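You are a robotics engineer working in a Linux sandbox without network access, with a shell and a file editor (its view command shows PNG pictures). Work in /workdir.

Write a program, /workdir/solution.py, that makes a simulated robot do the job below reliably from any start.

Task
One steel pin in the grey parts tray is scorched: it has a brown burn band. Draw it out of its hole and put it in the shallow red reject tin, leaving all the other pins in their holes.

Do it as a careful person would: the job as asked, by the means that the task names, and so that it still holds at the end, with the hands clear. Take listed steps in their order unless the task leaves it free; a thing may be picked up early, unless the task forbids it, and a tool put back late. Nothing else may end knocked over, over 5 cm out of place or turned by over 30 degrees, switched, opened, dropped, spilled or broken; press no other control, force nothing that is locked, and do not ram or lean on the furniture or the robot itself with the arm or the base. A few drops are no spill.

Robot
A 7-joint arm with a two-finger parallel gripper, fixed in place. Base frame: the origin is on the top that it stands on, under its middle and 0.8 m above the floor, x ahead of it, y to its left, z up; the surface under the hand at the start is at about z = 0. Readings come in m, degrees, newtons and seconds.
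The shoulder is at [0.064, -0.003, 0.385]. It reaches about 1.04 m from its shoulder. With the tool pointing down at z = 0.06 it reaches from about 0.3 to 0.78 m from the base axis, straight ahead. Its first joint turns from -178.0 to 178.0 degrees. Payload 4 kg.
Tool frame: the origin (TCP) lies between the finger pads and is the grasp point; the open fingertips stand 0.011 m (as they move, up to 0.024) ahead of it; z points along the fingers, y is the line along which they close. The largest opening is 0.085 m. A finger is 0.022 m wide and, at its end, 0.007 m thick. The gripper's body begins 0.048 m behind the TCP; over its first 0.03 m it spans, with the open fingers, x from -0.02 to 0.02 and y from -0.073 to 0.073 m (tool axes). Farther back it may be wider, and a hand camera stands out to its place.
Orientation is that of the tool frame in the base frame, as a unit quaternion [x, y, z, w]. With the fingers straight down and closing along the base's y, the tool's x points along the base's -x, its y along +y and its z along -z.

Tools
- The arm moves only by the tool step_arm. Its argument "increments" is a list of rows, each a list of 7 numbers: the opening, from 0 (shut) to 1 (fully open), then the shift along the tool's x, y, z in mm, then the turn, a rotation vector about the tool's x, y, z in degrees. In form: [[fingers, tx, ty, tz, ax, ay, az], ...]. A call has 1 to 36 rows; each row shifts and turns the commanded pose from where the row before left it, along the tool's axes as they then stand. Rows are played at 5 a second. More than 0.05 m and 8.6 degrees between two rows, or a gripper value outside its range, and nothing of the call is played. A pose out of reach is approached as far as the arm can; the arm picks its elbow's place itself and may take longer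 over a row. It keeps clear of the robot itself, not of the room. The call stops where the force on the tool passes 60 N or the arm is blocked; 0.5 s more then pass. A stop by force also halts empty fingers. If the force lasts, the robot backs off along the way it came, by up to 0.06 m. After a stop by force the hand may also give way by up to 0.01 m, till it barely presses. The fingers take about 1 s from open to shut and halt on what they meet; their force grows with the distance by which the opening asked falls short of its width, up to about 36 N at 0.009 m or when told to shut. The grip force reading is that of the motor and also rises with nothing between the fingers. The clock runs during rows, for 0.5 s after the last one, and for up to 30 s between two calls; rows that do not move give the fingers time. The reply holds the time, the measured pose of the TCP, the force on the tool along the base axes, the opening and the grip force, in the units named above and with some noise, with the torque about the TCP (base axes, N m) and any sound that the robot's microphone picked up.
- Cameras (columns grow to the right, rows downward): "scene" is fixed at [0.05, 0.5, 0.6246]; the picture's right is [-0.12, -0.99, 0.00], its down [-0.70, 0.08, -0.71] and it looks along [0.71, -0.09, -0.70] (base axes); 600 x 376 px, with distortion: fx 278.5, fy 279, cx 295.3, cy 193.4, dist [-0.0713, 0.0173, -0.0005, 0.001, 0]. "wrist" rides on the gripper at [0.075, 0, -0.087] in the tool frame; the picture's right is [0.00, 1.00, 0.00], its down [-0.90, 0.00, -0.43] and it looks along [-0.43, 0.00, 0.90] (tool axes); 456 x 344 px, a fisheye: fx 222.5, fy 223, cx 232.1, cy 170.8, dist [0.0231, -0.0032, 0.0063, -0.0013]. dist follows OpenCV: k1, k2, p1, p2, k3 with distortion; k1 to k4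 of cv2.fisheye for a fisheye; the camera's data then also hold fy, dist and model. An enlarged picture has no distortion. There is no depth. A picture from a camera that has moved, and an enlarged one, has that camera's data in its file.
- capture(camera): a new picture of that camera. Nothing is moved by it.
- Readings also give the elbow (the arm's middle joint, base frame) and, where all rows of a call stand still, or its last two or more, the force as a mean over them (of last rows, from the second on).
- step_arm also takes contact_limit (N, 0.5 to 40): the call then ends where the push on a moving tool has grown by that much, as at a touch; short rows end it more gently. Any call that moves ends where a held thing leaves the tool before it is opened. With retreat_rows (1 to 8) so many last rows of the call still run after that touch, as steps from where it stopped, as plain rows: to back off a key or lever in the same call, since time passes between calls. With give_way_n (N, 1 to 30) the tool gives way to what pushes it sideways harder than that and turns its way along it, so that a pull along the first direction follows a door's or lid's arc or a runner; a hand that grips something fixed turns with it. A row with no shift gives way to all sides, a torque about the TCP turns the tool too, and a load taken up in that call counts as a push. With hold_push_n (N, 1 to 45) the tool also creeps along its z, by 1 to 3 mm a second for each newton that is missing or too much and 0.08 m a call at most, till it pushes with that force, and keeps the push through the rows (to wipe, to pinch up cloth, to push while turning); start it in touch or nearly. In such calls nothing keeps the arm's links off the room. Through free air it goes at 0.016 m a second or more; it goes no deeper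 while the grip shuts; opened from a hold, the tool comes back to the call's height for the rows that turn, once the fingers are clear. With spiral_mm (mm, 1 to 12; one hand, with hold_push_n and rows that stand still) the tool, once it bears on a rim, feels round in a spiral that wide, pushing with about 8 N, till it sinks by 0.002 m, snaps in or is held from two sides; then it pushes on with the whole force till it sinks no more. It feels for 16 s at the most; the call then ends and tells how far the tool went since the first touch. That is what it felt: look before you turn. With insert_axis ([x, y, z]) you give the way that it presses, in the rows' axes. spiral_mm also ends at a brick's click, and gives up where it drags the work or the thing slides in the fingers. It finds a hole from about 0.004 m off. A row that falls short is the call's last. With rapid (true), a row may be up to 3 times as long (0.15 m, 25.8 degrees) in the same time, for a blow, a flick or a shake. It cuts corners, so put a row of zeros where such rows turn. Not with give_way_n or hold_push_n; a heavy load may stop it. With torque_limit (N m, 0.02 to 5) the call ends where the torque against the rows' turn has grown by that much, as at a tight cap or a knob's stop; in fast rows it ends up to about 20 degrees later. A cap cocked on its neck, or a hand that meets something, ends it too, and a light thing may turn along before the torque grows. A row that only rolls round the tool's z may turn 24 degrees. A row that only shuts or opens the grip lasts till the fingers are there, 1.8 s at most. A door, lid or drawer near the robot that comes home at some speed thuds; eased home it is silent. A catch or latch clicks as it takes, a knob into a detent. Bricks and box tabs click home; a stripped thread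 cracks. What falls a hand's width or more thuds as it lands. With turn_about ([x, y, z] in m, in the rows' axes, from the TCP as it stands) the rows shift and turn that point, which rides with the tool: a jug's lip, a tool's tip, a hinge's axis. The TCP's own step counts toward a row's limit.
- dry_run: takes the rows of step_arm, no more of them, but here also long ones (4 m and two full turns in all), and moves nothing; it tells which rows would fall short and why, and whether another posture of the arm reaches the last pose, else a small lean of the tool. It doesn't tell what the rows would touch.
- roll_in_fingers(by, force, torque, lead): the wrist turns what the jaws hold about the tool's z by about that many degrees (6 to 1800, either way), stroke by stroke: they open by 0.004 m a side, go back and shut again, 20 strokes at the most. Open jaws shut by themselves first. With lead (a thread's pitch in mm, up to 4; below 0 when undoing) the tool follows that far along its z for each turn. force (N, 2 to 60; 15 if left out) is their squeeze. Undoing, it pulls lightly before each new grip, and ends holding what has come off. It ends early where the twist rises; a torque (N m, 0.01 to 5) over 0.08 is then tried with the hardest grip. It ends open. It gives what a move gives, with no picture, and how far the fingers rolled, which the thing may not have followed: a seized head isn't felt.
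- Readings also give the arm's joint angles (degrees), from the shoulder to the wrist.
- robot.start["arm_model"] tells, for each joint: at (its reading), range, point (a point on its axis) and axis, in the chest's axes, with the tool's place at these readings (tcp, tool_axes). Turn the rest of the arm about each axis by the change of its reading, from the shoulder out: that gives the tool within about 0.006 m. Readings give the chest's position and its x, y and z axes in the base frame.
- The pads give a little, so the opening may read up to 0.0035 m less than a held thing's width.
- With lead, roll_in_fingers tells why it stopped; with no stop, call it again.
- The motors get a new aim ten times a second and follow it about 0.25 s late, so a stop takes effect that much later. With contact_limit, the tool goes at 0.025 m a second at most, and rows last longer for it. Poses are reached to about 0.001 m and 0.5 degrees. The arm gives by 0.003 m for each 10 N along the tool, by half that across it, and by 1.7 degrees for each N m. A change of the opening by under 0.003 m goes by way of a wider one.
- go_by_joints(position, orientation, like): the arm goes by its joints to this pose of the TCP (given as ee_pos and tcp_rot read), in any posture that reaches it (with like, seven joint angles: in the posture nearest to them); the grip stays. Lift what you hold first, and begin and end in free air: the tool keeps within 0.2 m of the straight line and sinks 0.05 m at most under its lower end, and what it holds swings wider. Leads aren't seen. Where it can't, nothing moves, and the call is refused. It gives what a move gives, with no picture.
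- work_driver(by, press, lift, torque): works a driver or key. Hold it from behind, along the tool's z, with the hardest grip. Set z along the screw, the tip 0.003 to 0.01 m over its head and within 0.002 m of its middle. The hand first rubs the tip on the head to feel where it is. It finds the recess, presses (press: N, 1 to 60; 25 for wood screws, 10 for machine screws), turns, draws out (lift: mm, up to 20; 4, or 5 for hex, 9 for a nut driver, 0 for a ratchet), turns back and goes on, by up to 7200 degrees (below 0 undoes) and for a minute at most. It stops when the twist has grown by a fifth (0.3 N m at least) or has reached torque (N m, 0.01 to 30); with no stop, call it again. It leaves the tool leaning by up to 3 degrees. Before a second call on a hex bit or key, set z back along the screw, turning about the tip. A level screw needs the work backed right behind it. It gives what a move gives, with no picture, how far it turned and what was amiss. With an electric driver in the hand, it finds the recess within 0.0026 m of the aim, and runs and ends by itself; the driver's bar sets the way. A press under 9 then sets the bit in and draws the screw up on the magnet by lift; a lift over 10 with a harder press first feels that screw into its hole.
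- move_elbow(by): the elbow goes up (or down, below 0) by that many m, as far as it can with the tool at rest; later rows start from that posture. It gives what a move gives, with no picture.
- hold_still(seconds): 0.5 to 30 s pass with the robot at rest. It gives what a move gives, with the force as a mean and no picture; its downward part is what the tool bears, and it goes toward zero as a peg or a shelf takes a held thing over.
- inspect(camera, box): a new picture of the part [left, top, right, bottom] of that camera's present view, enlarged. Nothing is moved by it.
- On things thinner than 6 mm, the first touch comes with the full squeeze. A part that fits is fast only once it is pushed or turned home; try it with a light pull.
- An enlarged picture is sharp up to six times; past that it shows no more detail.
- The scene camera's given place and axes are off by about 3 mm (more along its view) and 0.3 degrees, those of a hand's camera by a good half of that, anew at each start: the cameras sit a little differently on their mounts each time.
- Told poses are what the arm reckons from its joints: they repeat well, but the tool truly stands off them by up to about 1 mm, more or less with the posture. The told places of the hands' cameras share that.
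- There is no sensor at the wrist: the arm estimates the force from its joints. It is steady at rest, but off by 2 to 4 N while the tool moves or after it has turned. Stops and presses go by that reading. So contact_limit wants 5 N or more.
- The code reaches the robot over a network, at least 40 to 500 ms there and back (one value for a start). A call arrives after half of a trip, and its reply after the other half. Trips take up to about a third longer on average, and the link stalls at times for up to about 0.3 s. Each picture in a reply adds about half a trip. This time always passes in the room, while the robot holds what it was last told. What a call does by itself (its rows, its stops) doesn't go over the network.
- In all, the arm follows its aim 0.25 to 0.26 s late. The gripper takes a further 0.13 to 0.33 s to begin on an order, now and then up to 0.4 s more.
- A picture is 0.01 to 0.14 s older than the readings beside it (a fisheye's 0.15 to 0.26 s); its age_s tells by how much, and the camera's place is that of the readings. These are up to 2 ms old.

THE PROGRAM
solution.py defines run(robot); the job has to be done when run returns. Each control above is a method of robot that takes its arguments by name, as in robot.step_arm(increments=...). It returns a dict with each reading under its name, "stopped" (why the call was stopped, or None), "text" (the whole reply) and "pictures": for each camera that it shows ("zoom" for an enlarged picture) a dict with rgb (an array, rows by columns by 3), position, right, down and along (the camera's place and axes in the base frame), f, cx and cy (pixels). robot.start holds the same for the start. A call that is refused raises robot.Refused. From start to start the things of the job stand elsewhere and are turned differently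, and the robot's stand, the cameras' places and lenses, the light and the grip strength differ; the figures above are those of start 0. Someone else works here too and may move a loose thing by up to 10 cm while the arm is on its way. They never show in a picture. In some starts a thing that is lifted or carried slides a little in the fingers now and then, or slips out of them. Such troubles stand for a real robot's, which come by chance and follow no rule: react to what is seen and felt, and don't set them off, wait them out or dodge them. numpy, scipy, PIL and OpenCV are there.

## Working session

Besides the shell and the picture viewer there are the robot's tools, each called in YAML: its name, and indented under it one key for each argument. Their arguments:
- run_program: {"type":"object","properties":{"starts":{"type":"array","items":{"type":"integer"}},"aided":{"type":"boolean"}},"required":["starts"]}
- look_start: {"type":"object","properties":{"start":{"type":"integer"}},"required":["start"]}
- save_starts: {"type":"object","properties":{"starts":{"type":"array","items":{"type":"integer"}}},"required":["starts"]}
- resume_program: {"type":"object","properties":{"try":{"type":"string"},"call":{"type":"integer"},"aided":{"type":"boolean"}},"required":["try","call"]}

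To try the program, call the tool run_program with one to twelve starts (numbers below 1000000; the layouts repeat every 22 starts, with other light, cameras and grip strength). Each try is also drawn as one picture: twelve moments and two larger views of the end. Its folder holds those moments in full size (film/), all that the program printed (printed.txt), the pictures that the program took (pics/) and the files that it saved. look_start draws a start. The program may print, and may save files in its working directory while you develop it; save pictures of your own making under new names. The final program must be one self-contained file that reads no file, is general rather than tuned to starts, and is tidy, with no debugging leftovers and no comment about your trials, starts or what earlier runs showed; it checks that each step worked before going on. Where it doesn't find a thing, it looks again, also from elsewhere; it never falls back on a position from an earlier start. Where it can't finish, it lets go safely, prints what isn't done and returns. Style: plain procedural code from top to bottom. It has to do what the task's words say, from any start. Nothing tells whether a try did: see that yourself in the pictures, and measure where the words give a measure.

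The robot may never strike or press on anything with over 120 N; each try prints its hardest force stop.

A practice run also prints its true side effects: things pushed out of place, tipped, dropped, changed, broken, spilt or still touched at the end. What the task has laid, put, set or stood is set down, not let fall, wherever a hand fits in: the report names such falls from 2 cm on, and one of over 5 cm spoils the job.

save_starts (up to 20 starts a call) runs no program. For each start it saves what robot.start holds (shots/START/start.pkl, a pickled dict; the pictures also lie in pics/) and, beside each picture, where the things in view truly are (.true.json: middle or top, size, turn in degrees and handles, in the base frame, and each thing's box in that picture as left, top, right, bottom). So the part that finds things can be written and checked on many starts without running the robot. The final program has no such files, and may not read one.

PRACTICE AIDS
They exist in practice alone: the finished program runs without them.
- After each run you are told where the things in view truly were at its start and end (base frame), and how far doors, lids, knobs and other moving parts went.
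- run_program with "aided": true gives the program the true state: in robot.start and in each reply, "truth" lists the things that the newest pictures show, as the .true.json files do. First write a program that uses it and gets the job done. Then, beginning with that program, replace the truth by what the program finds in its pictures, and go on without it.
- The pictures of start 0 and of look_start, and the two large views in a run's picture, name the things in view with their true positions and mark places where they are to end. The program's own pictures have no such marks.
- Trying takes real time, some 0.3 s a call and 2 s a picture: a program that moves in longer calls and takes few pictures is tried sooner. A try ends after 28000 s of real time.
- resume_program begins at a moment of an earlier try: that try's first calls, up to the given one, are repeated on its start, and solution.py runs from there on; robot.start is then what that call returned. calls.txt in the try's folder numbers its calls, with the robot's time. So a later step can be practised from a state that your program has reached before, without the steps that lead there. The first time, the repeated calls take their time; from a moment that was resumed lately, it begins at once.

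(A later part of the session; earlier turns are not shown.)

View /workdir/pics/a.png

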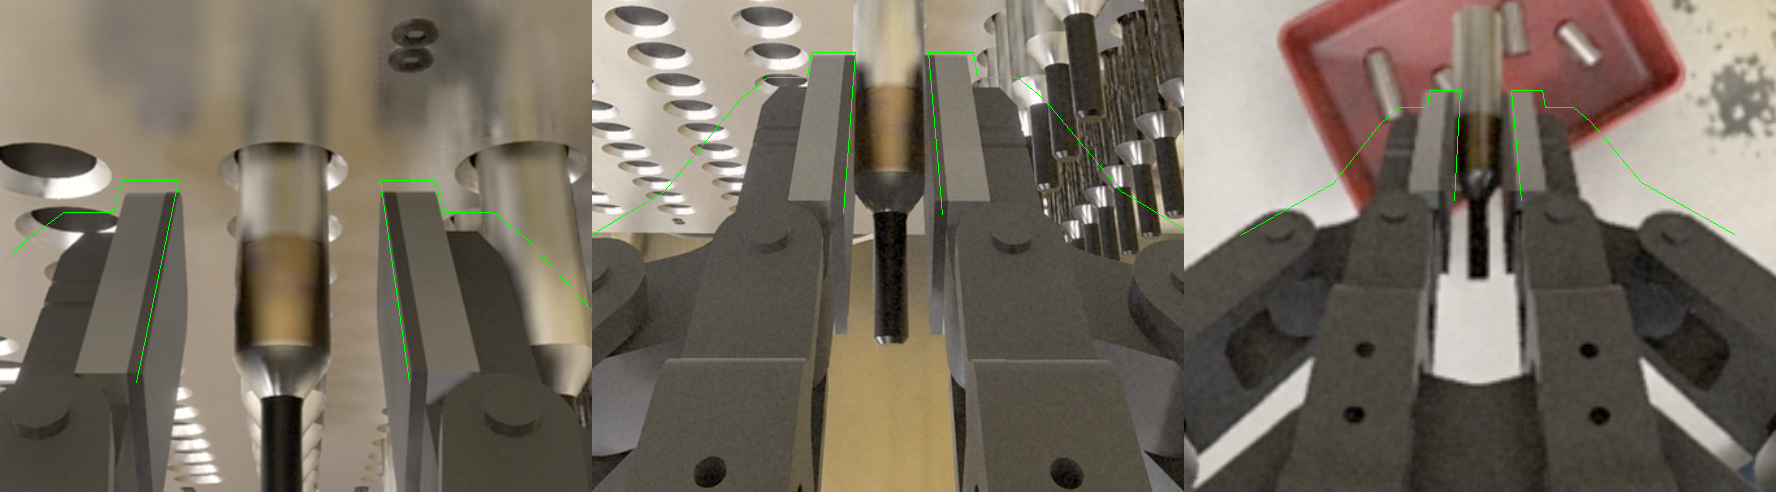

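```bash
cd /workdir && ls -la . src runs && cat src/a_geom.py src/b_see.py
```

```text
.:
total 108
drwxr-xr-x  7 agent agent 4096 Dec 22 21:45 .
drwxr-xr-x 22 root  root  4096 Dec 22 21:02 ..
-rw-r--r--  1 agent agent 4520 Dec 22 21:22 aided1.py
-rw-r--r--  1 agent agent 6260 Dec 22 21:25 aided_drop.py
-rw-r--r--  1 agent agent  832 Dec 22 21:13 cam.py
-rw-r--r--  1 agent agent  814 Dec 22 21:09 info.py
-rw-r--r--  1 agent agent  663 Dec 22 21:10 info2.py
-rw-r--r--  1 agent agent 2316 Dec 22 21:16 lib0.py
-rw-r--r--  1 agent agent  424 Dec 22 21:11 mm.py
-rw-r--r--  1 agent agent  533 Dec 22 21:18 mo.py
-rw-r--r--  1 agent agent  442 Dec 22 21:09 mont.py
drwxr-xr-x  2 agent agent 4096 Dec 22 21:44 pics
drwxr-xr-x 30 agent agent 4096 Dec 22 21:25 runs
drwxr-xr-x 24 agent agent 4096 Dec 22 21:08 shots
-rw-r--r--  1 agent agent 6260 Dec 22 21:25 solution.py
drwxr-xr-x  2 agent agent 4096 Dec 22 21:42 src
drwxr-xr-x  3 agent agent 4096 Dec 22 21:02 start0
-rw-r--r--  1 agent agent  605 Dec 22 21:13 t1.py
-rw-r--r--  1 agent agent  395 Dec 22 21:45 t2.py
-rw-r--r--  1 agent agent  882 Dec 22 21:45 t3.py
-rw-r--r--  1 agent agent 1713 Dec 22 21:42 tc.py
-rw-r--r--  1 agent agent 1548 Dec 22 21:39 tp.py
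-rw-r--r--  1 agent agent 1368 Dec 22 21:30 tt.py
-rw-r--r--  1 agent agent 1342 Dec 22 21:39 vp.py

runs:
total 120
drwxr-xr-x 30 agent agent 4096 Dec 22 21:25 .
drwxr-xr-x  7 agent agent 4096 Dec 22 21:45 ..
drwxr-xr-x  4 agent agent 4096 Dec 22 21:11 003_start0
drwxr-xr-x  4 agent agent 4096 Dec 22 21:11 003_start5
drwxr-xr-x  4 agent agent 4096 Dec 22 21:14 004_start0
drwxr-xr-x  4 agent agent 4096 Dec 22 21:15 004_start3
drwxr-xr-x  4 agent agent 4096 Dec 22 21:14 004_start5
drwxr-xr-x  4 agent agent 4096 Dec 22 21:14 004_start8
drwxr-xr-x  4 agent agent 4096 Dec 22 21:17 005_start14
drwxr-xr-x  4 agent agent 4096 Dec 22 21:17 005_start19
drwxr-xr-x  4 agent agent 4096 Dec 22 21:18 005_start20
drwxr-xr-x  4 agent agent 4096 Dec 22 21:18 005_start3
drwxr-xr-x  4 agent agent 4096 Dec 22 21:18 005_start5
drwxr-xr-x  4 agent agent 4096 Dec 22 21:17 005_start7
drwxr-xr-x  4 agent agent 4096 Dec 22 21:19 006_start13
drwxr-xr-x  4 agent agent 4096 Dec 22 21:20 006_start15
drwxr-xr-x  4 agent agent 4096 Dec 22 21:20 006_start16
drwxr-xr-x  4 agent agent 4096 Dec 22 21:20 006_start20
drwxr-xr-x  4 agent agent 4096 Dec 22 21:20 006_start21
drwxr-xr-x  4 agent agent 4096 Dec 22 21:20 006_start6
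drwxr-xr-x  4 agent agent 4096 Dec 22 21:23 007_start13
drwxr-xr-x  4 agent agent 4096 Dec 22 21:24 007_start6
drwxr-xr-x  4 agent agent 4096 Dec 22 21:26 008_start1
drwxr-xr-x  4 agent agent 4096 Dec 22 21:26 008_start10
drwxr-xr-x  4 agent agent 4096 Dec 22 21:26 008_start12
drwxr-xr-x  4 agent agent 4096 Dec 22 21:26 008_start17
drwxr-xr-x  4 agent agent 4096 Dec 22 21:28 008_start18
drwxr-xr-x  4 agent agent 4096 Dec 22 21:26 008_start2
drwxr-xr-x  4 agent agent 4096 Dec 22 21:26 008_start4
drwxr-xr-x  4 agent agent 4096 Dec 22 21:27 008_start9

src:
total 28
drwxr-xr-x 2 agent agent 4096 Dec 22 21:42 .
drwxr-xr-x 7 agent agent 4096 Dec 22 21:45 ..
-rw-r--r-- 1 agent agent 3711 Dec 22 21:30 a_geom.py
-rw-r--r-- 1 agent agent 3462 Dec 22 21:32 b_see.py
-rw-r--r-- 1 agent agent 5085 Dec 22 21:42 c_pin.py
-rw-r--r-- 1 agent agent 1046 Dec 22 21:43 d_cal.py
"""Draw the scorched pin out of the parts tray and lay it in the red reject tin.

Lengths are in metres and angles in degrees, in the base frame unless a name or comment says otherwise.
"""
import cv2
import numpy as np
from scipy import ndimage
from scipy.spatial.transform import Rotation

UP = np.array([0.0, 0.0, 1.0])
FLAT = np.array([1.0, 1.0, 0.0])

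# The tray, along and across its rows of holes.
TRAY_TOP = 0.040
TRAY_HALF = np.array([0.175, 0.142])
HANDLE_HALF = np.array([0.213, 0.062])
HOLE_PITCH = np.array([0.0203, 0.032])
HOLE_COUNT = (12, 9)

# The tin, along and across its long side.
TIN_RIM, TIN_FLOOR = 0.035, 0.003
TIN_HALF = np.array([0.065, 0.045])
TIN_FLOOR_HALF = np.array([0.061, 0.041])

# A pin, along its axis from the middle of the burn band: steel shank, cone, thin black tip.
PIN_FOOT, PIN_SHOULDER, PIN_NECK, PIN_END = -0.0355, 0.0065, 0.0115, 0.0295
SHANK_RADIUS, TIP_RADIUS = 0.006, 0.0025
SEATED_BAND = TRAY_TOP + 0.0185


# ---------------------------------------------------------------- geometry

def wrap(angle):
    return (angle + 180) % 360 - 180


def unit(v):
    return v / (np.linalg.norm(v, axis=-1, keepdims=True) + 1e-12)


def level(heading):
    """The horizontal unit vector of a heading."""
    return np.array([np.cos(np.radians(heading)), np.sin(np.radians(heading)), 0.0])


def bearing(v):
    return np.degrees(np.arctan2(v[1], v[0]))


def plan_axes(heading):
    """Two rows: the directions along and across a heading."""
    return np.array([level(heading), level(heading + 90)])


def in_plan(thing, points):
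    """Places along and across a thing, from its centre."""
    return (points - thing["centre"]) @ plan_axes(thing["heading"]).T


def grid(*ticks):
    return np.stack(np.meshgrid(*ticks, indexing="ij"), -1)


def hole_places():
    """The tray's holes, along and across it."""
    return grid(*[np.arange(n) - (n - 1) / 2 for n in HOLE_COUNT]).reshape(-1, 2) * HOLE_PITCH


# ---------------------------------------------------------------- cameras

def project(pic, points):
    """Pixel columns and rows of points; far outside the picture for points that it can't show."""
    d = points - pic["position"]
    depth = np.maximum(d @ pic["along"], 1e-4)
    x, y = d @ pic["right"] / depth, d @ pic["down"] / depth
    r = np.hypot(x, y) + 1e-9
    if pic.get("model") == "fisheye":
        t = np.arctan(r)
        scale = t * np.polyval([*pic["dist"][::-1], 1], t * t) / r
        x, y = x * scale, y * scale
    elif "dist" in pic:
        k1, k2, p1, p2, k3 = pic["dist"]
        scale = np.polyval([k3, k2, k1, 1], r * r)
        x, y = (x * scale + 2 * p1 * x * y + p2 * (r * r + 2 * x * x),
                y * scale + 2 * p2 * x * y + p1 * (r * r + 2 * y * y))
    pixels = np.stack([pic["f"] * x + pic["cx"], pic.get("fy", pic["f"]) * y + pic["cy"]], -1)
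    return np.where(r[..., None] < 2.0, pixels, -1e4)


def sample(pic, image, points, outside=0.0):
    """The values of a one-channel image where the points show in it."""
    pixels = project(pic, points)
    return ndimage.map_coordinates(image, [pixels[..., 1], pixels[..., 0]], order=1, cval=outside)


def brightness(pic):
    return pic["rgb"].astype(np.float32).mean(-1) + 4


def redness(pic):
    """1 on the tin's red paint, else 0."""
    r, g, b = cv2.split(cv2.GaussianBlur(pic["rgb"].astype(np.float32), (0, 0), 0.7))
    return ((r > 1.6 * g + 4) & (r > 1.5 * b + 4) & (g - b < 0.3 * (r - g))).astype(np.float32)


def floor_grid(centre, half, step, height, heading=0.0):
    """A square of points on a level plane."""
    ticks = np.arange(-half, half + step / 2, step)
    return centre * FLAT + grid(ticks, ticks) @ plan_axes(heading) + height * UP


# ---------------------------------------------------------------- seeing the tray and the tin

def hole_pattern(heading, step):
    """Two kernels for the tray from above: a dot for each hole, and a busy field in a plain margin."""
    size = int(0.23 / step)
    pattern = np.zeros((2 * size + 1, 2 * size + 1), np.uint8)
    for x, y, _ in hole_places() @ plan_axes(heading) / step + size:
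        cv2.circle(pattern, (round(y * 16), round(x * 16)), round(16 * 0.005 / step), 255, -1, cv2.LINE_AA, 4)
    pattern = pattern.astype(np.float32)
    pattern -= cv2.GaussianBlur(pattern, (0, 0), 0.008 / step)
    plan = np.abs(floor_grid(0 * UP, size * step, step, 0) @ plan_axes(heading).T)
    beyond = (plan - HOLE_PITCH * HOLE_COUNT / 2).max(-1)
    field, margin = beyond < 0, (beyond > 0) & (beyond < 0.03)
    return pattern / np.abs(pattern).sum(), np.float32(field / field.sum() - 0.5 * margin / margin.sum())


def match_holes(pic, centre, half, step, headings):
    """The best fit of the hole pattern in a square of the picture."""
    points = floor_grid(centre, half, step, TRAY_TOP)
    shade = sample(pic, np.log(brightness(pic)), points, outside=4.5)
    spots = np.tanh((cv2.GaussianBlur(shade, (0, 0), 0.008 / step) - shade) / 0.2)
    best = {"score": -1.0}
    for heading in headings:
        dots, busy = hole_pattern(heading, step)
        fit = cv2.filter2D(spots, -1, dots) + 0.8 * cv2.filter2D(np.abs(spots), -1, busy)
        at = np.unravel_index(fit.argmax(), fit.shape)
        if fit[at] > best["score"]:
            best = {"score": float(fit[at]), "centre": points[at] * FLAT, "heading": float(heading)}
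    return best


def see_tray(pic):
    """The tray's centre and the heading of its rows, away from the robot, with a score."""
    tray = match_holes(pic, 0 * UP, 1.1, 0.004, np.arange(0, 180, 3))
    tray = match_holes(pic, tray["centre"], 0.28, 0.002, tray["heading"] + np.arange(-2, 2.1, 0.5))
    if level(tray["heading"]) @ tray["centre"] < 0:
        tray["heading"] -= 180
    return tray


def see_tin(pic, centre, half, step):
    """The red patch that is most like the tin's outline, with its misfit; None if there is none."""
    points = floor_grid(centre, half, step, TIN_RIM)
    red = sample(pic, redness(pic), points) > 0.5
    red = ndimage.binary_opening(red)
    patches, count = ndimage.label(ndimage.binary_dilation(red, iterations=round(0.012 / step)))
    shrink = 1 - TIN_RIM / pic["position"][2]
    best = None
    for label in range(1, count + 1):
        patch = points[red & (patches == label)]
        if len(patch) * step ** 2 < 0.002:
            continue
        turn = cv2.minAreaRect(np.float32(patch[:, :2] * 1000))[2]
        for heading in (turn, turn + 90):
            axes = plan_axes(heading)
            plan = (patch - pic["position"]) @ axes.T
            sign = np.sign(plan.mean(0))
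            near, far = (plan * sign).min(0), (plan * sign).max(0)
            # The edges far from the camera are the rim; the near ones may be the foot of the wall.
            middle = far + step / 2 - TIN_HALF
            gap = near - step / 2 - np.minimum(middle - TIN_HALF, (middle - TIN_FLOOR_HALF) * shrink)
            misfit = float(np.abs(gap).max())
            if best is None or misfit < best["misfit"]:
                best = {"centre": pic["position"] * FLAT + ((middle + gap / 2) * sign) @ axes,
                        "heading": heading, "misfit": misfit}
    return best
```

```bash
cd /workdir && cat src/c_pin.py src/d_cal.py lib0.py aided1.py
```

```text
# ---------------------------------------------------------------- seeing the scorched pin

def add_colour_maps(pic):
    """Store how brown and how black each pixel is in the picture."""
    rgb = cv2.GaussianBlur(pic["rgb"].astype(np.float32), (0, 0), 0.7)
    r, g, b = cv2.split(rgb + 20)
    brown = np.clip(np.minimum(np.log(r / g), 1.2 * np.log(g / b)), -0.1, 0.5)
    paint = ndimage.binary_dilation(redness(pic))
    pic["brown"] = np.where(paint, np.median(np.append(brown[~paint], 0.1)), brown)
    pic["black"] = 1 / (1 + (rgb.max(-1) / 40) ** 2)
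    return pic


def correlate(values, mask):
    """The correlation of patches with masks, and the step in value from outside the mask to inside."""
    values, mask = (a - a.mean((-1, -2), keepdims=True) for a in (values, mask))
    both, spread = (values * mask).mean((-1, -2)), mask.var((-1, -2)) + 1e-9
    both = np.nan_to_num(np.maximum(both, 0))
    return np.nan_to_num(both / np.sqrt(spread * values.var((-1, -2)) + 1e-12)), both / spread


def cylinder_match(pic, colour, band, axis, start, end, radius, capped):
    """Correlate a colour map with the outline that a stretch of the pin has in the picture."""
    band, axis = np.broadcast_arrays(band, axis)
    middle, half = band + axis * (start + end) / 2, (end - start) / 2
    sight = unit(middle - pic["position"])
    side = unit(np.cross(axis, sight))
    lengthwise = np.cross(sight, side)
    spread, facing = ((axis * v).sum(-1)[..., None, None] for v in (lengthwise, -sight))
    s, w = np.meshgrid(np.linspace(-1, 1, 16) * (radius + 0.0025), np.linspace(-1, 1, 24) * (half + radius + 0.001))
    points = (middle[..., None, None, :] + s[..., None] * side[..., None, None, :]
              + w[..., None] * lengthwise[..., None, None, :])
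    bulge = facing * np.sqrt(np.maximum(radius ** 2 - s ** 2, 0))
    low, high = -half * spread - bulge, half * spread + (np.abs(bulge) if capped else -bulge)
    inside = np.minimum(np.minimum(w - low, high - w), radius - np.abs(s))
    return correlate(sample(pic, pic[colour], points, np.nan), np.clip(0.5 + inside / 0.0012, 0, 1))


def band_score(pic, band, axis):
    match, step = cylinder_match(pic, "brown", band, axis, -PIN_SHOULDER, PIN_SHOULDER, SHANK_RADIUS, False)
    return match * np.tanh(step / 0.1)


def tip_score(pic, band, axis):
    match, step = cylinder_match(pic, "black", band, axis, PIN_NECK, PIN_END, TIP_RADIUS, True)
    return match * np.tanh(step / 0.2)


def pin_score(pic, band, axis):
    """How much the picture looks like the scorched pin, for arrays of band places and axes: 0 to 1."""
    return band_score(pic, band, axis) * np.sqrt(tip_score(pic, band, axis))


def refine_pin(pics, band, axis):
    """Climb to the best score nearby, in longer steps along the line of sight if there is only one."""
    rng = np.random.default_rng(0)
    sight = unit(band - pics[0]["position"])
    stretch = np.eye(3) + (8 if len(pics) == 1 else 1) * np.outer(sight, sight)
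    for spread in np.geomspace(0.0015, 0.00015, 12):
        shifts, turns = rng.normal(0, spread, (2, 80, 3))
        shifts[0] = turns[0] = 0
        bands, axes = band + shifts @ stretch, unit(axis + turns / 0.012)
        bands[:, 2] = np.clip(bands[:, 2], 0.002, 0.1)
        scores = np.prod([pin_score(pic, bands, axes) for pic in pics], 0) ** (1 / len(pics))
        band, axis = bands[scores.argmax()], axes[scores.argmax()]
    return {"band": band, "axis": axis, "score": float(scores.max())}


def see_pins(pic, centre, half, height):
    """Matches of the scorched pin, the best first, in a square at about the band's height."""
    step = 0.001
    points = floor_grid(centre, half, step, height)
    brown = sample(pic, pic["brown"], points, outside=float(np.median(pic["brown"])))
    blob = cv2.GaussianBlur(brown, (0, 0), 0.0035 / step) - cv2.GaussianBlur(brown, (0, 0), 0.009 / step)
    peaks = blob == ndimage.maximum_filter(blob, 9)
    bands = points[peaks][np.argsort(-blob[peaks])[:20]]
    axes = np.array([np.cos(tilt) * UP + np.sin(tilt) * level(heading) for tilt in np.radians([0, 20, 40, 65, 90])
                     for heading in np.linspace(0, 360, 1 + int(44 * np.sin(tilt)), endpoint=False)])
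    scores = np.array([pin_score(pic, band, axes) for band in bands])
    fits = [refine_pin([pic], bands[i], axes[scores[i].argmax()]) for i in np.argsort(-scores.max(1))[:3]]
    return sorted(fits, key=lambda fit: -fit["score"])


def crossing(origins, targets):
    """The point nearest to the lines through each origin and its target."""
    across = [np.eye(3) - np.outer(d, d) for d in unit(np.array(targets) - origins)]
    return np.linalg.solve(sum(across), sum(a @ o for a, o in zip(across, origins)))


def triangulate_pin(pics, fits):
    """The pin's pose in space from its matches in pictures taken from different places."""
    origins = [pic["position"] for pic in pics]
    band = crossing(origins, [fit["band"] for fit in fits])
    tip = crossing(origins, [fit["band"] + 0.02 * fit["axis"] for fit in fits])
    return refine_pin(pics, band, unit(tip - band))


def see_mount_error(pic, tcp, axes, opening):
    """How far the wrist camera sits from its told place (tool axes), from the outline of the open pads."""
    edges, outward = [], []
    for side in (-1, 1):
        y = side * opening / 2
        for t in np.linspace(-0.009, 0.009, 10):
            edges += [[t, y, OPEN_TIPS], [-FINGER_HALF, y, t], [FINGER_HALF, y + side * (0.0035 + t / 3), OPEN_TIPS]]
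            outward += [[0, -side, 0], [0, -side, 0], [0.6, 0, 0.8]]
    edges, outward = np.array(edges), np.array(outward)
    shade = np.log(np.minimum(cv2.GaussianBlur(brightness(pic), (0, 0), 0.8), 120))
    error = np.zeros(3)
    for step in (0.0007, 0.00015):
        errors = error + grid(*[np.arange(-10, 11) * step] * 3).reshape(-1, 3)
        outside, inside = (sample(pic, shade, tcp + (edges + d * outward - errors[:, None]) @ axes.T)
                           for d in (0.0006, -0.0006))
        contrast = np.tanh(outside - inside).mean(1)
        error = errors[contrast.argmax()]
    return error, float(contrast.max())


import numpy as np, cv2, pickle
from scipy.spatial.transform import Rotation as Rot
UP=np.array([0,0,1.])
def log(*a): print(*a,file=open('log.txt','a'))
def wrap(a): return (a+180)%360-180
def unit(v): return v/np.linalg.norm(v)
def level(h): return np.array([np.cos(np.radians(h)),np.sin(np.radians(h)),0])
def bearing(v): return np.degrees(np.arctan2(v[1],v[0]))
def pose(r): return np.array(r['ee_pos'],float), Rot.from_quat(r['tcp_rot']).as_matrix()
def ori(h, lean):
    l=np.radians(lean); y=level(h+90); z=level(h)*np.sin(l)-UP*np.cos(l)
    return np.c_[np.cross(y,z),y,z]
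def swing(a,b): return Rot.from_quat([*np.cross(a,b),1+a@b]).as_matrix()
AX=np.array([0.06,0,0])
S={}
def roll_of(p,R): return bearing(swing(R[:,2],-UP)@R[:,0])-bearing(p-AX)
def move(robot,p1,h1,l1,g,step=0.025,hold=0,chunk=36,**kw):
    p0,R0=pose(S['r']); p1=np.array(p1,float); R1=ori(h1,l1)
    j7=S['r']['joint angles'][6]
    r0=j7+wrap(roll_of(p0,R0)-j7); r1=wrap(roll_of(p1,R1))
    want=-(wrap(bearing(p1-AX)-bearing(p0-AX))+r1-r0)
    tw=bearing(((swing(R0[:,2],R1[:,2])@R0).T@R1)[:,0]); tw=want+wrap(tw-want)
    sw=Rot.from_matrix(swing(R0[:,2],R1[:,2])).as_rotvec(degrees=True)
    n=int(max(1,np.ceil(np.linalg.norm(p1-p0)/step),np.ceil(np.hypot(tw,np.linalg.norm(sw))/8)))
    rows=[];p,R=p0,R0
    for i in range(1,n+1):
        q=p0+(p1-p0)*i/n; Q=Rot.from_rotvec(sw*i/n,degrees=True).as_matrix()@R0@Rot.from_rotvec(UP*tw*i/n,degrees=True).as_matrix()
        rows.append([float(v) for v in (g/0.085,*(R.T@(q-p)*1000),*Rot.from_matrix(R.T@Q).as_rotvec(degrees=True))]); p,R=q,Q
    rows+=[[g/0.085,0,0,0,0,0,0]]*hold
    js=[]
    for i in range(0,len(rows),chunk):
        r=S['r']=robot.step_arm(increments=rows[i:i+chunk],**kw); js.append((round(r['joint angles'][0]),round(r['joint angles'][2])))
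        if r['stopped']: break
    known=('clock','ee_pos','tcp_rot','ft_force','wrist_torque','opening','gripper_force','joint','elbow','chest','stopped','mean')
    log('move',r['clock'],np.round(p1,3),'err',np.round((pose(r)[0]-p1)*1000,1),round(np.degrees(Rot.from_matrix(pose(r)[1].T@R).magnitude()),1),r['stopped'],'j',np.round(r['joint angles']).astype(int),'F',r['ft_force'],r['opening'],r['gripper_force'],[l for l in r['text'].split('\n') if not l.startswith(known)],js if len(js)>1 else '')
    return r
import numpy as np, cv2, pickle
from scipy.spatial.transform import Rotation as Rot
UP=np.array([0,0,1.])
def log(*a): print(*a,file=open('log.txt','a'))
def wrap(a): return (a+180)%360-180
def unit(v): return v/np.linalg.norm(v)
def level(h): return np.array([np.cos(np.radians(h)),np.sin(np.radians(h)),0])
def bearing(v): return np.degrees(np.arctan2(v[1],v[0]))
def pose(r): return np.array(r['ee_pos'],float), Rot.from_quat(r['tcp_rot']).as_matrix()
def ori(h, lean):
    l=np.radians(lean); y=level(h+90); z=level(h)*np.sin(l)-UP*np.cos(l)
    return np.c_[np.cross(y,z),y,z]
def swing(a,b): return Rot.from_quat([*np.cross(a,b),1+a@b]).as_matrix()
AX=np.array([0.06,0,0])
S={}
def roll_of(p,R): return bearing(swing(R[:,2],-UP)@R[:,0])-bearing(p-AX)
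def move(robot,p1,h1,l1,g,step=0.025,hold=0,chunk=36,**kw):
    p0,R0=pose(S['r']); p1=np.array(p1,float); R1=ori(h1,l1)
    j7=S['r']['joint angles'][6]
    r0=j7+wrap(roll_of(p0,R0)-j7); r1=wrap(roll_of(p1,R1))
    want=-(wrap(bearing(p1-AX)-bearing(p0-AX))+r1-r0)
    tw=bearing(((swing(R0[:,2],R1[:,2])@R0).T@R1)[:,0]); tw=want+wrap(tw-want)
    sw=Rot.from_matrix(swing(R0[:,2],R1[:,2])).as_rotvec(degrees=True)
    n=int(max(1,np.ceil(np.linalg.norm(p1-p0)/step),np.ceil(np.hypot(tw,np.linalg.norm(sw))/8)))
    rows=[];p,R=p0,R0
    for i in range(1,n+1):
        q=p0+(p1-p0)*i/n; Q=Rot.from_rotvec(sw*i/n,degrees=True).as_matrix()@R0@Rot.from_rotvec(UP*tw*i/n,degrees=True).as_matrix()
        rows.append([float(v) for v in (g/0.085,*(R.T@(q-p)*1000),*Rot.from_matrix(R.T@Q).as_rotvec(degrees=True))]); p,R=q,Q
    rows+=[[g/0.085,0,0,0,0,0,0]]*hold
    js=[]
    for i in range(0,len(rows),chunk):
        r=S['r']=robot.step_arm(increments=rows[i:i+chunk],**kw); js.append((round(r['joint angles'][0]),round(r['joint angles'][2])))
        if r['stopped']: break
    known=('clock','ee_pos','tcp_rot','ft_force','wrist_torque','opening','gripper_force','joint','elbow','chest','stopped','mean')
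    log('move',r['clock'],np.round(p1,3),'err',np.round((pose(r)[0]-p1)*1000,1),round(np.degrees(Rot.from_matrix(pose(r)[1].T@R).magnitude()),1),r['stopped'],'j',np.round(r['joint angles']).astype(int),'F',r['ft_force'],r['opening'],r['gripper_force'],[l for l in r['text'].split('\n') if not l.startswith(known)],js if len(js)>1 else '')
    return r
def run(robot):
    S['r']=robot.start
    K={}; out={}
    def note(r):
        for t in r['truth']: K[t['name']]=t
    note(robot.start)
    def snap(name,box=None,cam='wrist'):
        c=robot.capture(camera=cam) if box is None else robot.inspect(camera=cam,box=box)
        out[name]=dict(pic=list(c['pictures'].values())[0],truth=c['truth'],r=S['r']); pickle.dump(out,open('out.pkl','wb'))
        note(c); log('   ',name,[(t['name'],t['centre'],t['yaw'],t['tilt']) for t in c['truth'] if t['name'] in('scorched pin','reject tin')])
    tin=np.array(K['reject tin']['centre'])*[1,1,0]
    h=1 if tin[1]>0 else -89
    u=level(h);v=level(h+90)
    if 'scorched pin' not in K:
        move(robot,[0.35,0.5,0.28],h,0,0.085); snap('extra')
    pin=np.array(K['scorched pin']['centre'])*[1,1,0]
    c=pin+0.112*u-0.064*v
    move(robot,c-0.14*u+0.21*UP,h,25,0.085,chunk=6); snap('over'); snap('overz',[240,60,380,200])
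    move(robot,pin-0.01*u+0.13*UP,h,35,0.085); snap('near',[172,60,292,180])
    pin=np.array(K['scorched pin']['centre'])*[1,1,0]
    G=pin-0.010*u+0.070*UP; z=ori(h,35)[:,2]
    move(robot,G-0.035*z,h,35,0.026,hold=3); snap('pre',[172,110,292,230])
    move(robot,G,h,35,0.026,step=0.005,contact_limit=8); snap('at',[172,130,292,250])
    move(robot,G,h,35,0,hold=6)
    move(robot,G+0.035*UP,h,35,0,step=0.005,contact_limit=15); snap('lift',[162,150,302,290])
    move(robot,G+0.035*UP-0.06*u,h,35,0); snap('back')
    tin=np.array(K['reject tin']['centre'])*[1,1,0]; f=bearing(tin-AX)+55
    r=move(robot,tin-0.075*level(f)+0.13*UP,f+180,-35,0,chunk=6); snap('tin')
    if r['opening']<0.004:
        robot.hold_still(seconds=2); snap('lost'); snap('losts',cam='scene'); robot.hold_still(seconds=4); snap('lost2'); return
    tin=np.array(K['reject tin']['centre'])*[1,1,0]; f=bearing(tin-AX)+55
    move(robot,tin-0.01*level(f)+0.08*UP,f+180,-35,0); snap('tin2')
    r=move(robot,tin-0.01*level(f)+0.030*UP,f+180,-35,0,step=0.003,contact_limit=6); snap('down')
    p=pose(r)[0]+0.001*UP
    move(robot,p,f+180,-35,0.022,hold=5)
    move(robot,p+0.06*UP,f+180,-35,0.022)
    move(robot,tin-0.075*level(f)+0.13*UP,f+180,-35,0.085,hold=3); snap('end'); snap('endz',[132,10,332,210])
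```

```bash
cd /workdir && cat tt.py tp.py tc.py vp.py mo.py mm.py cam.py aided_drop.py; nproc; free -g
```

```text
import pickle,json,glob,time,sys
exec(open('src/a_geom.py').read()+open('src/b_see.py').read())
def true_tray(s):
    T={t['name']:t for c in('scene','wrist') for t in json.load(open(f'shots/{s}/pics/000_{c}.true.json'))['things']}
    pin=np.array(T['scorched pin']['centre'] if 'scorched pin' in T else [.501,.614,0])*FLAT
    h=1 if pin[1]>0 else -89
    return pin+0.1117*level(h)-0.064*level(h+90),h,T['reject tin']
def rep(p,s,tray=True):
    c,h,tin=true_tray(s); o=''
    if tray:
        t=see_tray(p); e=(t['centre']-c)@plan_axes(h).T*1000
        o=f"tray {t['score']:.2f} {e[0]:5.0f} {e[1]:5.0f} {wrap(t['heading']-h):5.1f}"
    n=see_tin(p,0*UP,1.0,0.002)
    if n: e=(n['centre']-tin['centre'])*1000; o+=f" tin {n['misfit']*1000:3.0f} {e[0]:4.0f} {e[1]:4.0f} {wrap(2*(n['heading']-tin['yaw']))/2:3.0f}"
    else: o+=' tin none             '
    return o
if __name__=='__main__':
  t0=time.time()
  for s in range(22):
    d=pickle.load(open(f'shots/{s}/start.pkl','rb')); l=[rep(d['pictures'][c],s) for c in('scene','wrist')]
    f=glob.glob(f'runs/00[568]_start{s}/out.pkl')
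    if f:
        o=pickle.load(open(f[-1],'rb')); l.append(rep(o['over']['pic'],s)[:28])
        for k in('tin','tin2'):
            if k in o: l.append(rep(o[k]['pic'],s,False))
    print(f'{s:2d}',' |'.join(l).replace('tray ','').replace('tin ','T'))
  print(time.time()-t0)
import pickle,json,glob,time,sys
exec(''.join(open(f).read() for f in sorted(glob.glob('src/[abc]_*.py'))))
t0=time.time()
for f in sorted(glob.glob('runs/00[568]_*/out.pkl')):
    o=pickle.load(open(f,'rb')); l=[]; F={}
    for k,v in o.items():
        if k in('at','lift','back','tin','tin2','down','losts') or k.startswith(('held','lost')): continue
        T=[t for t in v['truth'] if t['name']=='scorched pin']
        if not T: continue
        P=np.array(T[0]['centre']); p=add_colour_maps(v['pic'])
        z=SEATED_BAND if P[2]>0.04 else 0.015
        r=see_pins(p,P,0.25,z)[0]; F[k]=(p,r,P,T[0]['tilt'])
        e=np.linalg.norm(np.cross(unit(r['band']-p['position']),P-p['position']))
        # best score with the true pin blanked
        uv=project(p,P[None])[0]; q=dict(p); q['brown']=p['brown'].copy(); rad=int(0.013*p['f']/np.linalg.norm(P-p['position'])*1.3)
        cv2.circle(q['brown'],(int(uv[0]),int(uv[1])),rad,float(np.median(p['brown'])),-1)
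        l.append(f"{k} {r['score']*100:.0f}/{see_pins(q,P,0.25,z)[0]['score']*100:.0f}{'!' if e>0.007 else ''}")
    for a,b in[('overz','near')]+[(f'farz{i}',f'midz{i}') for i in range(4)]:
        if a in F and b in F:
            r=triangulate_pin([F[a][0],F[b][0]],[F[a][1],F[b][1]]); h=1 if F[a][2][1]>0 else -89
            e=r['band']-0.003*r['axis']-F[a][2]
            l.append(f"[{r['score']*100:.0f} {e@level(h)*1e3:.1f} {e@level(h+90)*1e3:.1f} {e[2]*1e3:.1f} t{np.degrees(np.arccos(r['axis'][2])):.0f}/{F[a][3]}]")
    print(f[7:-8],' '.join(l))
print(time.time()-t0)
import pickle,json,glob,time,sys
from PIL import Image
OPEN_TIPS=0.011;FINGER_HALF=0.011
exec(''.join(open(f).read() for f in sorted(glob.glob('src/[abcd]_*.py'))))
def pose(r): return np.array(r['ee_pos'],float), Rotation.from_quat(r['tcp_rot']).as_matrix()
E=[];ims=[]
for f in sorted(glob.glob('runs/00[568]_*/out.pkl')):
    s=int(f.split('start')[1].split('/')[0]); o=pickle.load(open(f,'rb')); d=pickle.load(open(f'shots/{s}/start.pkl','rb'))
    pic=d['pictures']['wrist']; tcp,R=pose(d)
    err,c=see_mount_error(pic,tcp,R,0.085)
    if len(ims)<3:
        im=cv2.resize(pic['rgb'][190:290,110:350],None,fx=3,fy=3,interpolation=cv2.INTER_CUBIC)
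        for y in(-.0425,.0425):
            uv=project(pic,tcp+(np.array([[.011,y,-.026],[.011,y,.011],[-.011,y,.011],[-.011,y,-.026]])-err)@R.T)
            cv2.polylines(im,[np.int32((uv+.5-[110,190])*3)],False,(0,255,0))
        ims.append(im)
    P=np.array([t for t in o['near']['truth'] if t['name']=='scorched pin'][0]['centre']); pics=[];fits=[]
    for k in('overz','near','pre'):
        p=add_colour_maps(o[k]['pic']); p['position']=p['position']+pose(o[k]['r'])[1]@err; pics.append(p); fits.append(see_pins(p,P,0.03,SEATED_BAND)[0])
    r=triangulate_pin(pics,fits); h=1 if P[1]>0 else -89; e=r['band']-0.0025*UP-P; e=np.array([e@level(h),e@level(h+90),e[2]])*1e3
    E.append(e); print(s,(err*1e3).round(1),round(c,2),e.round(1),end=' | ')
    for k in('end','endz'):
        if k in o: print(round(see_pins(add_colour_maps(o[k]['pic']),np.array([t for t in o[k]['truth'] if t['name']=='scorched pin'][0]['centre']),0.2,0.015)[0]['score'],2),end=' ')
    print()
print(np.mean(E,0),np.std(E,0)); Image.fromarray(np.vstack(ims)).save('pics/a.png')
import pickle,json,glob,time,sys
from PIL import Image
exec(''.join(open(f).read() for f in sorted(glob.glob('src/[abc]_*.py'))))
def draw(p,r,text,size=300):
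    uv=project(p,r['band'][None])[0]; w=0.04*p['f']/np.linalg.norm(r['band']-p['position']); k=size/2/w
    M=np.array([[k,0,size/2-k*uv[0]],[0,k,size/2-k*uv[1]]])
    im=cv2.warpAffine(p['rgb'],M,(size,size),flags=cv2.INTER_CUBIC)
    br=cv2.warpAffine(np.uint8(np.clip((p['brown']+0.1)/0.6,0,1)*255),M,(size,size))[...,None].repeat(3,2)
    s=unit(np.cross(r['axis'],r['band']-p['position']))
    pr=[(PIN_FOOT,.006),(-.0065,.006),(-.0065,-.006),(-.0065,.006),(.0065,.006),(.0115,.0025),(.0295,.0025)]
    pts=np.array([r['band']+t*r['axis']+q*s for t,q in pr]+[r['band']+t*r['axis']-q*s for t,q in pr[::-1]])
    cv2.polylines(im,[np.int32((project(p,pts)-uv)*k+size/2)],True,(0,255,0),1)
    cv2.putText(im,text,(3,14),0,0.45,(0,255,255),1)
    return np.vstack([im,br])
if __name__=='__main__':
  ims=[]
  for a in sys.argv[1:]:
    d,k=a.split(':'); v=pickle.load(open(f'runs/{d}/out.pkl','rb'))[k]
    P=np.array([t for t in v['truth'] if t['name']=='scorched pin'][0]['centre']); p=add_colour_maps(v['pic'])
    r=see_pins(p,P,0.25,SEATED_BAND if P[2]>0.04 else 0.015)[0]
    ims.append(draw(p,r,f"{a} {r['score']:.2f}"))
  Image.fromarray(np.hstack(ims)).save('pics/a.png')
import sys,pickle
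from PIL import Image,ImageDraw
nc=int(sys.argv[1]); ims=[]
for a in sys.argv[2:]:
    d,ks=a.split(':'); o=pickle.load(open(f'runs/{d}/out.pkl','rb'))
    for k in ks.split(','):
        if k not in o: continue
        im=Image.fromarray(o[k]['pic']['rgb']); ImageDraw.Draw(im).text((3,3),d+' '+k,fill=(0,255,0)); ims.append(im)
w=max(i.width for i in ims);h=max(i.height for i in ims)
M=Image.new('RGB',(w*nc,h*((len(ims)+nc-1)//nc)))
for i,im in enumerate(ims): M.paste(im,(i%nc*w,i//nc*h))
M.save('pics/a.png')
import sys,glob
from PIL import Image,ImageDraw
out=sys.argv[1]; nc=int(sys.argv[2]); fs=sys.argv[3:]
ims=[Image.open(f).convert('RGB') for f in fs]
w=max(i.width for i in ims);h=max(i.height for i in ims)
M=Image.new('RGB',(w*nc,h*((len(ims)+nc-1)//nc)))
for i,im in enumerate(ims):
    ImageDraw.Draw(im).text((3,3),fs[i].replace('runs/','').replace('/pics',''),fill=(255,255,0)); M.paste(im,(i%nc*w,i//nc*h))
M.save(out)
import numpy as np, cv2, json
from PIL import Image
def load(f):
    p=json.load(open(f[:-4]+'.json')); p={k:(np.array(v) if isinstance(v,list) else v) for k,v in p.items()}
    p['rgb']=np.array(Image.open(f).convert('RGB')); return p
def project(pic,P):
    d=np.asarray(P,float)-pic['position']
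    z=d@pic['along']; zz=np.maximum(z,1e-3)
    x=d@pic['right']/zz; y=d@pic['down']/zz
    r2=x*x+y*y
    if pic.get('model')=='fisheye':
        r=np.sqrt(r2)+1e-9; t=np.arctan(r); k=pic['dist']
        s=t*(1+k[0]*t**2+k[1]*t**4+k[2]*t**6+k[3]*t**8)/r; x,y=x*s,y*s
    elif 'dist' in pic:
        k1,k2,p1,p2,k3=pic['dist']; s=1+k1*r2+k2*r2**2+k3*r2**3
        x,y=x*s+2*p1*x*y+p2*(r2+2*x*x),y*s+p1*(r2+2*y*y)+2*p2*x*y
    uv=np.stack([pic['f']*x+pic['cx'],pic.get('fy',pic['f'])*y+pic['cy']],-1)
    uv[z<1e-3]=-1e4
    return uv
import numpy as np, cv2, pickle
from scipy.spatial.transform import Rotation as Rot
UP=np.array([0,0,1.])
def log(*a): print(*a,file=open('log.txt','a'))
def wrap(a): return (a+180)%360-180
def unit(v): return v/np.linalg.norm(v)
def level(h): return np.array([np.cos(np.radians(h)),np.sin(np.radians(h)),0])
def bearing(v): return np.degrees(np.arctan2(v[1],v[0]))
def pose(r): return np.array(r['ee_pos'],float), Rot.from_quat(r['tcp_rot']).as_matrix()
def ori(h, lean):
    l=np.radians(lean); y=level(h+90); z=level(h)*np.sin(l)-UP*np.cos(l)
    return np.c_[np.cross(y,z),y,z]
def swing(a,b): return Rot.from_quat([*np.cross(a,b),1+a@b]).as_matrix()
AX=np.array([0.06,0,0])
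S={}
def roll_of(p,R): return bearing(swing(R[:,2],-UP)@R[:,0])-bearing(p-AX)
def move(robot,p1,h1,l1,g,step=0.025,hold=0,chunk=36,**kw):
    p0,R0=pose(S['r']); p1=np.array(p1,float); R1=ori(h1,l1)
    j7=S['r']['joint angles'][6]
    r0=j7+wrap(roll_of(p0,R0)-j7); r1=wrap(roll_of(p1,R1))
    want=-(wrap(bearing(p1-AX)-bearing(p0-AX))+r1-r0)
    tw=bearing(((swing(R0[:,2],R1[:,2])@R0).T@R1)[:,0]); tw=want+wrap(tw-want)
    sw=Rot.from_matrix(swing(R0[:,2],R1[:,2])).as_rotvec(degrees=True)
    n=int(max(1,np.ceil(np.linalg.norm(p1-p0)/step),np.ceil(np.hypot(tw,np.linalg.norm(sw))/8)))
    rows=[];p,R=p0,R0
    for i in range(1,n+1):
        q=p0+(p1-p0)*i/n; Q=Rot.from_rotvec(sw*i/n,degrees=True).as_matrix()@R0@Rot.from_rotvec(UP*tw*i/n,degrees=True).as_matrix()
        rows.append([float(v) for v in (g/0.085,*(R.T@(q-p)*1000),*Rot.from_matrix(R.T@Q).as_rotvec(degrees=True))]); p,R=q,Q
    rows+=[[g/0.085,0,0,0,0,0,0]]*hold
    js=[]
    for i in range(0,len(rows),chunk):
        r=S['r']=robot.step_arm(increments=rows[i:i+chunk],**kw); js.append((round(r['joint angles'][0]),round(r['joint angles'][2])))
        if r['stopped']: break
    known=('clock','ee_pos','tcp_rot','ft_force','wrist_torque','opening','gripper_force','joint','elbow','chest','stopped','mean')
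    log('move',r['clock'],np.round(p1,3),'err',np.round((pose(r)[0]-p1)*1000,1),round(np.degrees(Rot.from_matrix(pose(r)[1].T@R).magnitude()),1),r['stopped'],'j',np.round(r['joint angles']).astype(int),'F',r['ft_force'],r['opening'],r['gripper_force'],[l for l in r['text'].split('\n') if not l.startswith(known)],js if len(js)>1 else '')
    return r
def project(pic,P):
    d=np.asarray(P,float)-pic['position']
    z=d@pic['along']; zz=np.maximum(z,1e-3)
    x=d@pic['right']/zz; y=d@pic['down']/zz
    r2=x*x+y*y
    if pic.get('model')=='fisheye':
        r=np.sqrt(r2)+1e-9; t=np.arctan(r); k=pic['dist']
        s=t*(1+k[0]*t**2+k[1]*t**4+k[2]*t**6+k[3]*t**8)/r; x,y=x*s,y*s
    elif 'dist' in pic:
        k1,k2,p1,p2,k3=pic['dist']; s=1+k1*r2+k2*r2**2+k3*r2**3
        x,y=x*s+2*p1*x*y+p2*(r2+2*x*x),y*s+p1*(r2+2*y*y)+2*p2*x*y
    uv=np.stack([pic['f']*x+pic['cx'],pic.get('fy',pic['f'])*y+pic['cy']],-1)
    uv[z<1e-3]=-1e4
    return uv

def run(robot):
    S['r']=robot.start
    K={}; out={}
    def note(r):
        for t in r['truth']: K[t['name']]=t
    note(robot.start)
    def snap(name,box=None,cam='wrist'):
        c=robot.capture(camera=cam) if box is None else robot.inspect(camera=cam,box=box)
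        out[name]=dict(pic=list(c['pictures'].values())[0],truth=c['truth'],r=S['r']); pickle.dump(out,open('out.pkl','wb'))
        note(c); log('   ',name,[(t['name'],t['centre'],t['yaw'],t['tilt']) for t in c['truth'] if t['name'] in('scorched pin','reject tin')])
    tin=np.array(K['reject tin']['centre'])*[1,1,0]
    h=1 if tin[1]>0 else -89
    u=level(h);v=level(h+90)
    if 'scorched pin' not in K:
        move(robot,[0.35,0.5,0.28],h,0,0.085); snap('extra')
    pin=np.array(K['scorched pin']['centre'])*[1,1,0]
    c=pin+0.112*u-0.064*v
    move(robot,c-0.14*u+0.21*UP,h,25,0.085,chunk=6); snap('over'); snap('overz',[240,60,380,200])
    move(robot,pin-0.01*u+0.13*UP,h,35,0.085); snap('near',[172,60,292,180])
    pin=np.array(K['scorched pin']['centre'])*[1,1,0]
    G=pin-0.010*u+0.070*UP; z=ori(h,35)[:,2]
    move(robot,G-0.035*z,h,35,0.026,hold=3); snap('pre',[172,110,292,230])
    move(robot,G,h,35,0.026,step=0.005,contact_limit=8); snap('at',[172,130,292,250])
    move(robot,G,h,35,0,hold=6)
    move(robot,G+0.027*UP,h,35,0,step=0.005,contact_limit=15); snap('lift',[182,150,282,250])
    rng=np.random.default_rng(int(abs(robot.start['ee_pos'][0])*1e4))
    tin=np.array(K['reject tin']['centre'])*[1,1,0]
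    def zoom(name,P,half):
        p=out[last[0]]['pic']; uv=project(p,np.array([P]))[0]; w=half*p['f']/np.linalg.norm(P-p['position'])
        box=[int(max(0,uv[0]-w)),int(max(0,uv[1]-w)),int(min(456,uv[0]+w)),int(min(344,uv[1]+w))]
        try: snap(name,box)
        except robot.Refused as e: log('refused',e)
    lean=35; hh=h; last=[None]
    move(robot,G+0.027*UP-0.015*u,h,35,0)
    for k in range(4):
        p0=pose(S['r'])[0]
        if k==0: q=p0-u*rng.uniform(0.0,0.1)
        else:
            while True:
                q=pin-u*rng.uniform(0.11,0.35)+v*rng.uniform(-0.12,0.1)+p0[2]*UP
                if np.linalg.norm((q-tin)[:2])>0.07 and np.linalg.norm((q-AX)[:2])<0.71: break
        if k==3: q=pin-0.03*u-v*rng.uniform(0.09,0.15)+p0[2]*UP
        d=unit(q-p0+1e-6)
        move(robot,q,hh,lean,0)
        move(robot,q+d*0.04,hh,lean,0.03,step=0.01); robot.hold_still(seconds=2)
        p0=pose(S['r'])[0]; log('dropped at',p0)
        move(robot,p0+0.05*UP,hh,lean,0.085)
        move(robot,p0*[1,1,0]+0.2*UP,h,15,0.085); snap(f'far{k}'); last[0]=f'far{k}'
        P=np.array(K['scorched pin']['centre']); zoom(f'farz{k}',P,0.06)
        move(robot,P+0.01*u+0.1*UP-0.04*v,h,15,0.085); snap(f'mid{k}'); last[0]=f'mid{k}'
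        P=np.array(K['scorched pin']['centre']); zoom(f'midz{k}',P,0.05)
        T=K['scorched pin']
        if T['tilt']<20: hh,lean=h,35; Q=P-0.01*u+0.0145*UP
        else:
            hh=T['yaw']+90; hh=hh if abs(wrap(hh+180-bearing(P-AX)-50))<90 else hh+180; lean=0; Q=P+0.0195*UP
        move(robot,Q+0.06*UP,hh,lean,0.03); snap(f'pre{k}',[172,90,292,210])
        r=move(robot,Q,hh,lean,0.03,step=0.004,contact_limit=6); Q=pose(r)[0]
        move(robot,Q,hh,lean,0,hold=5)
        r=move(robot,Q*[1,1,0]+0.1*UP,hh,lean,0); snap(f'held{k}',[182,150,282,250])
        if r['opening']<0.004: return
2
               total        used        free      shared  buff/cache   available
Mem:               3           0           3           0           0           3
Swap:              0           0           0
```

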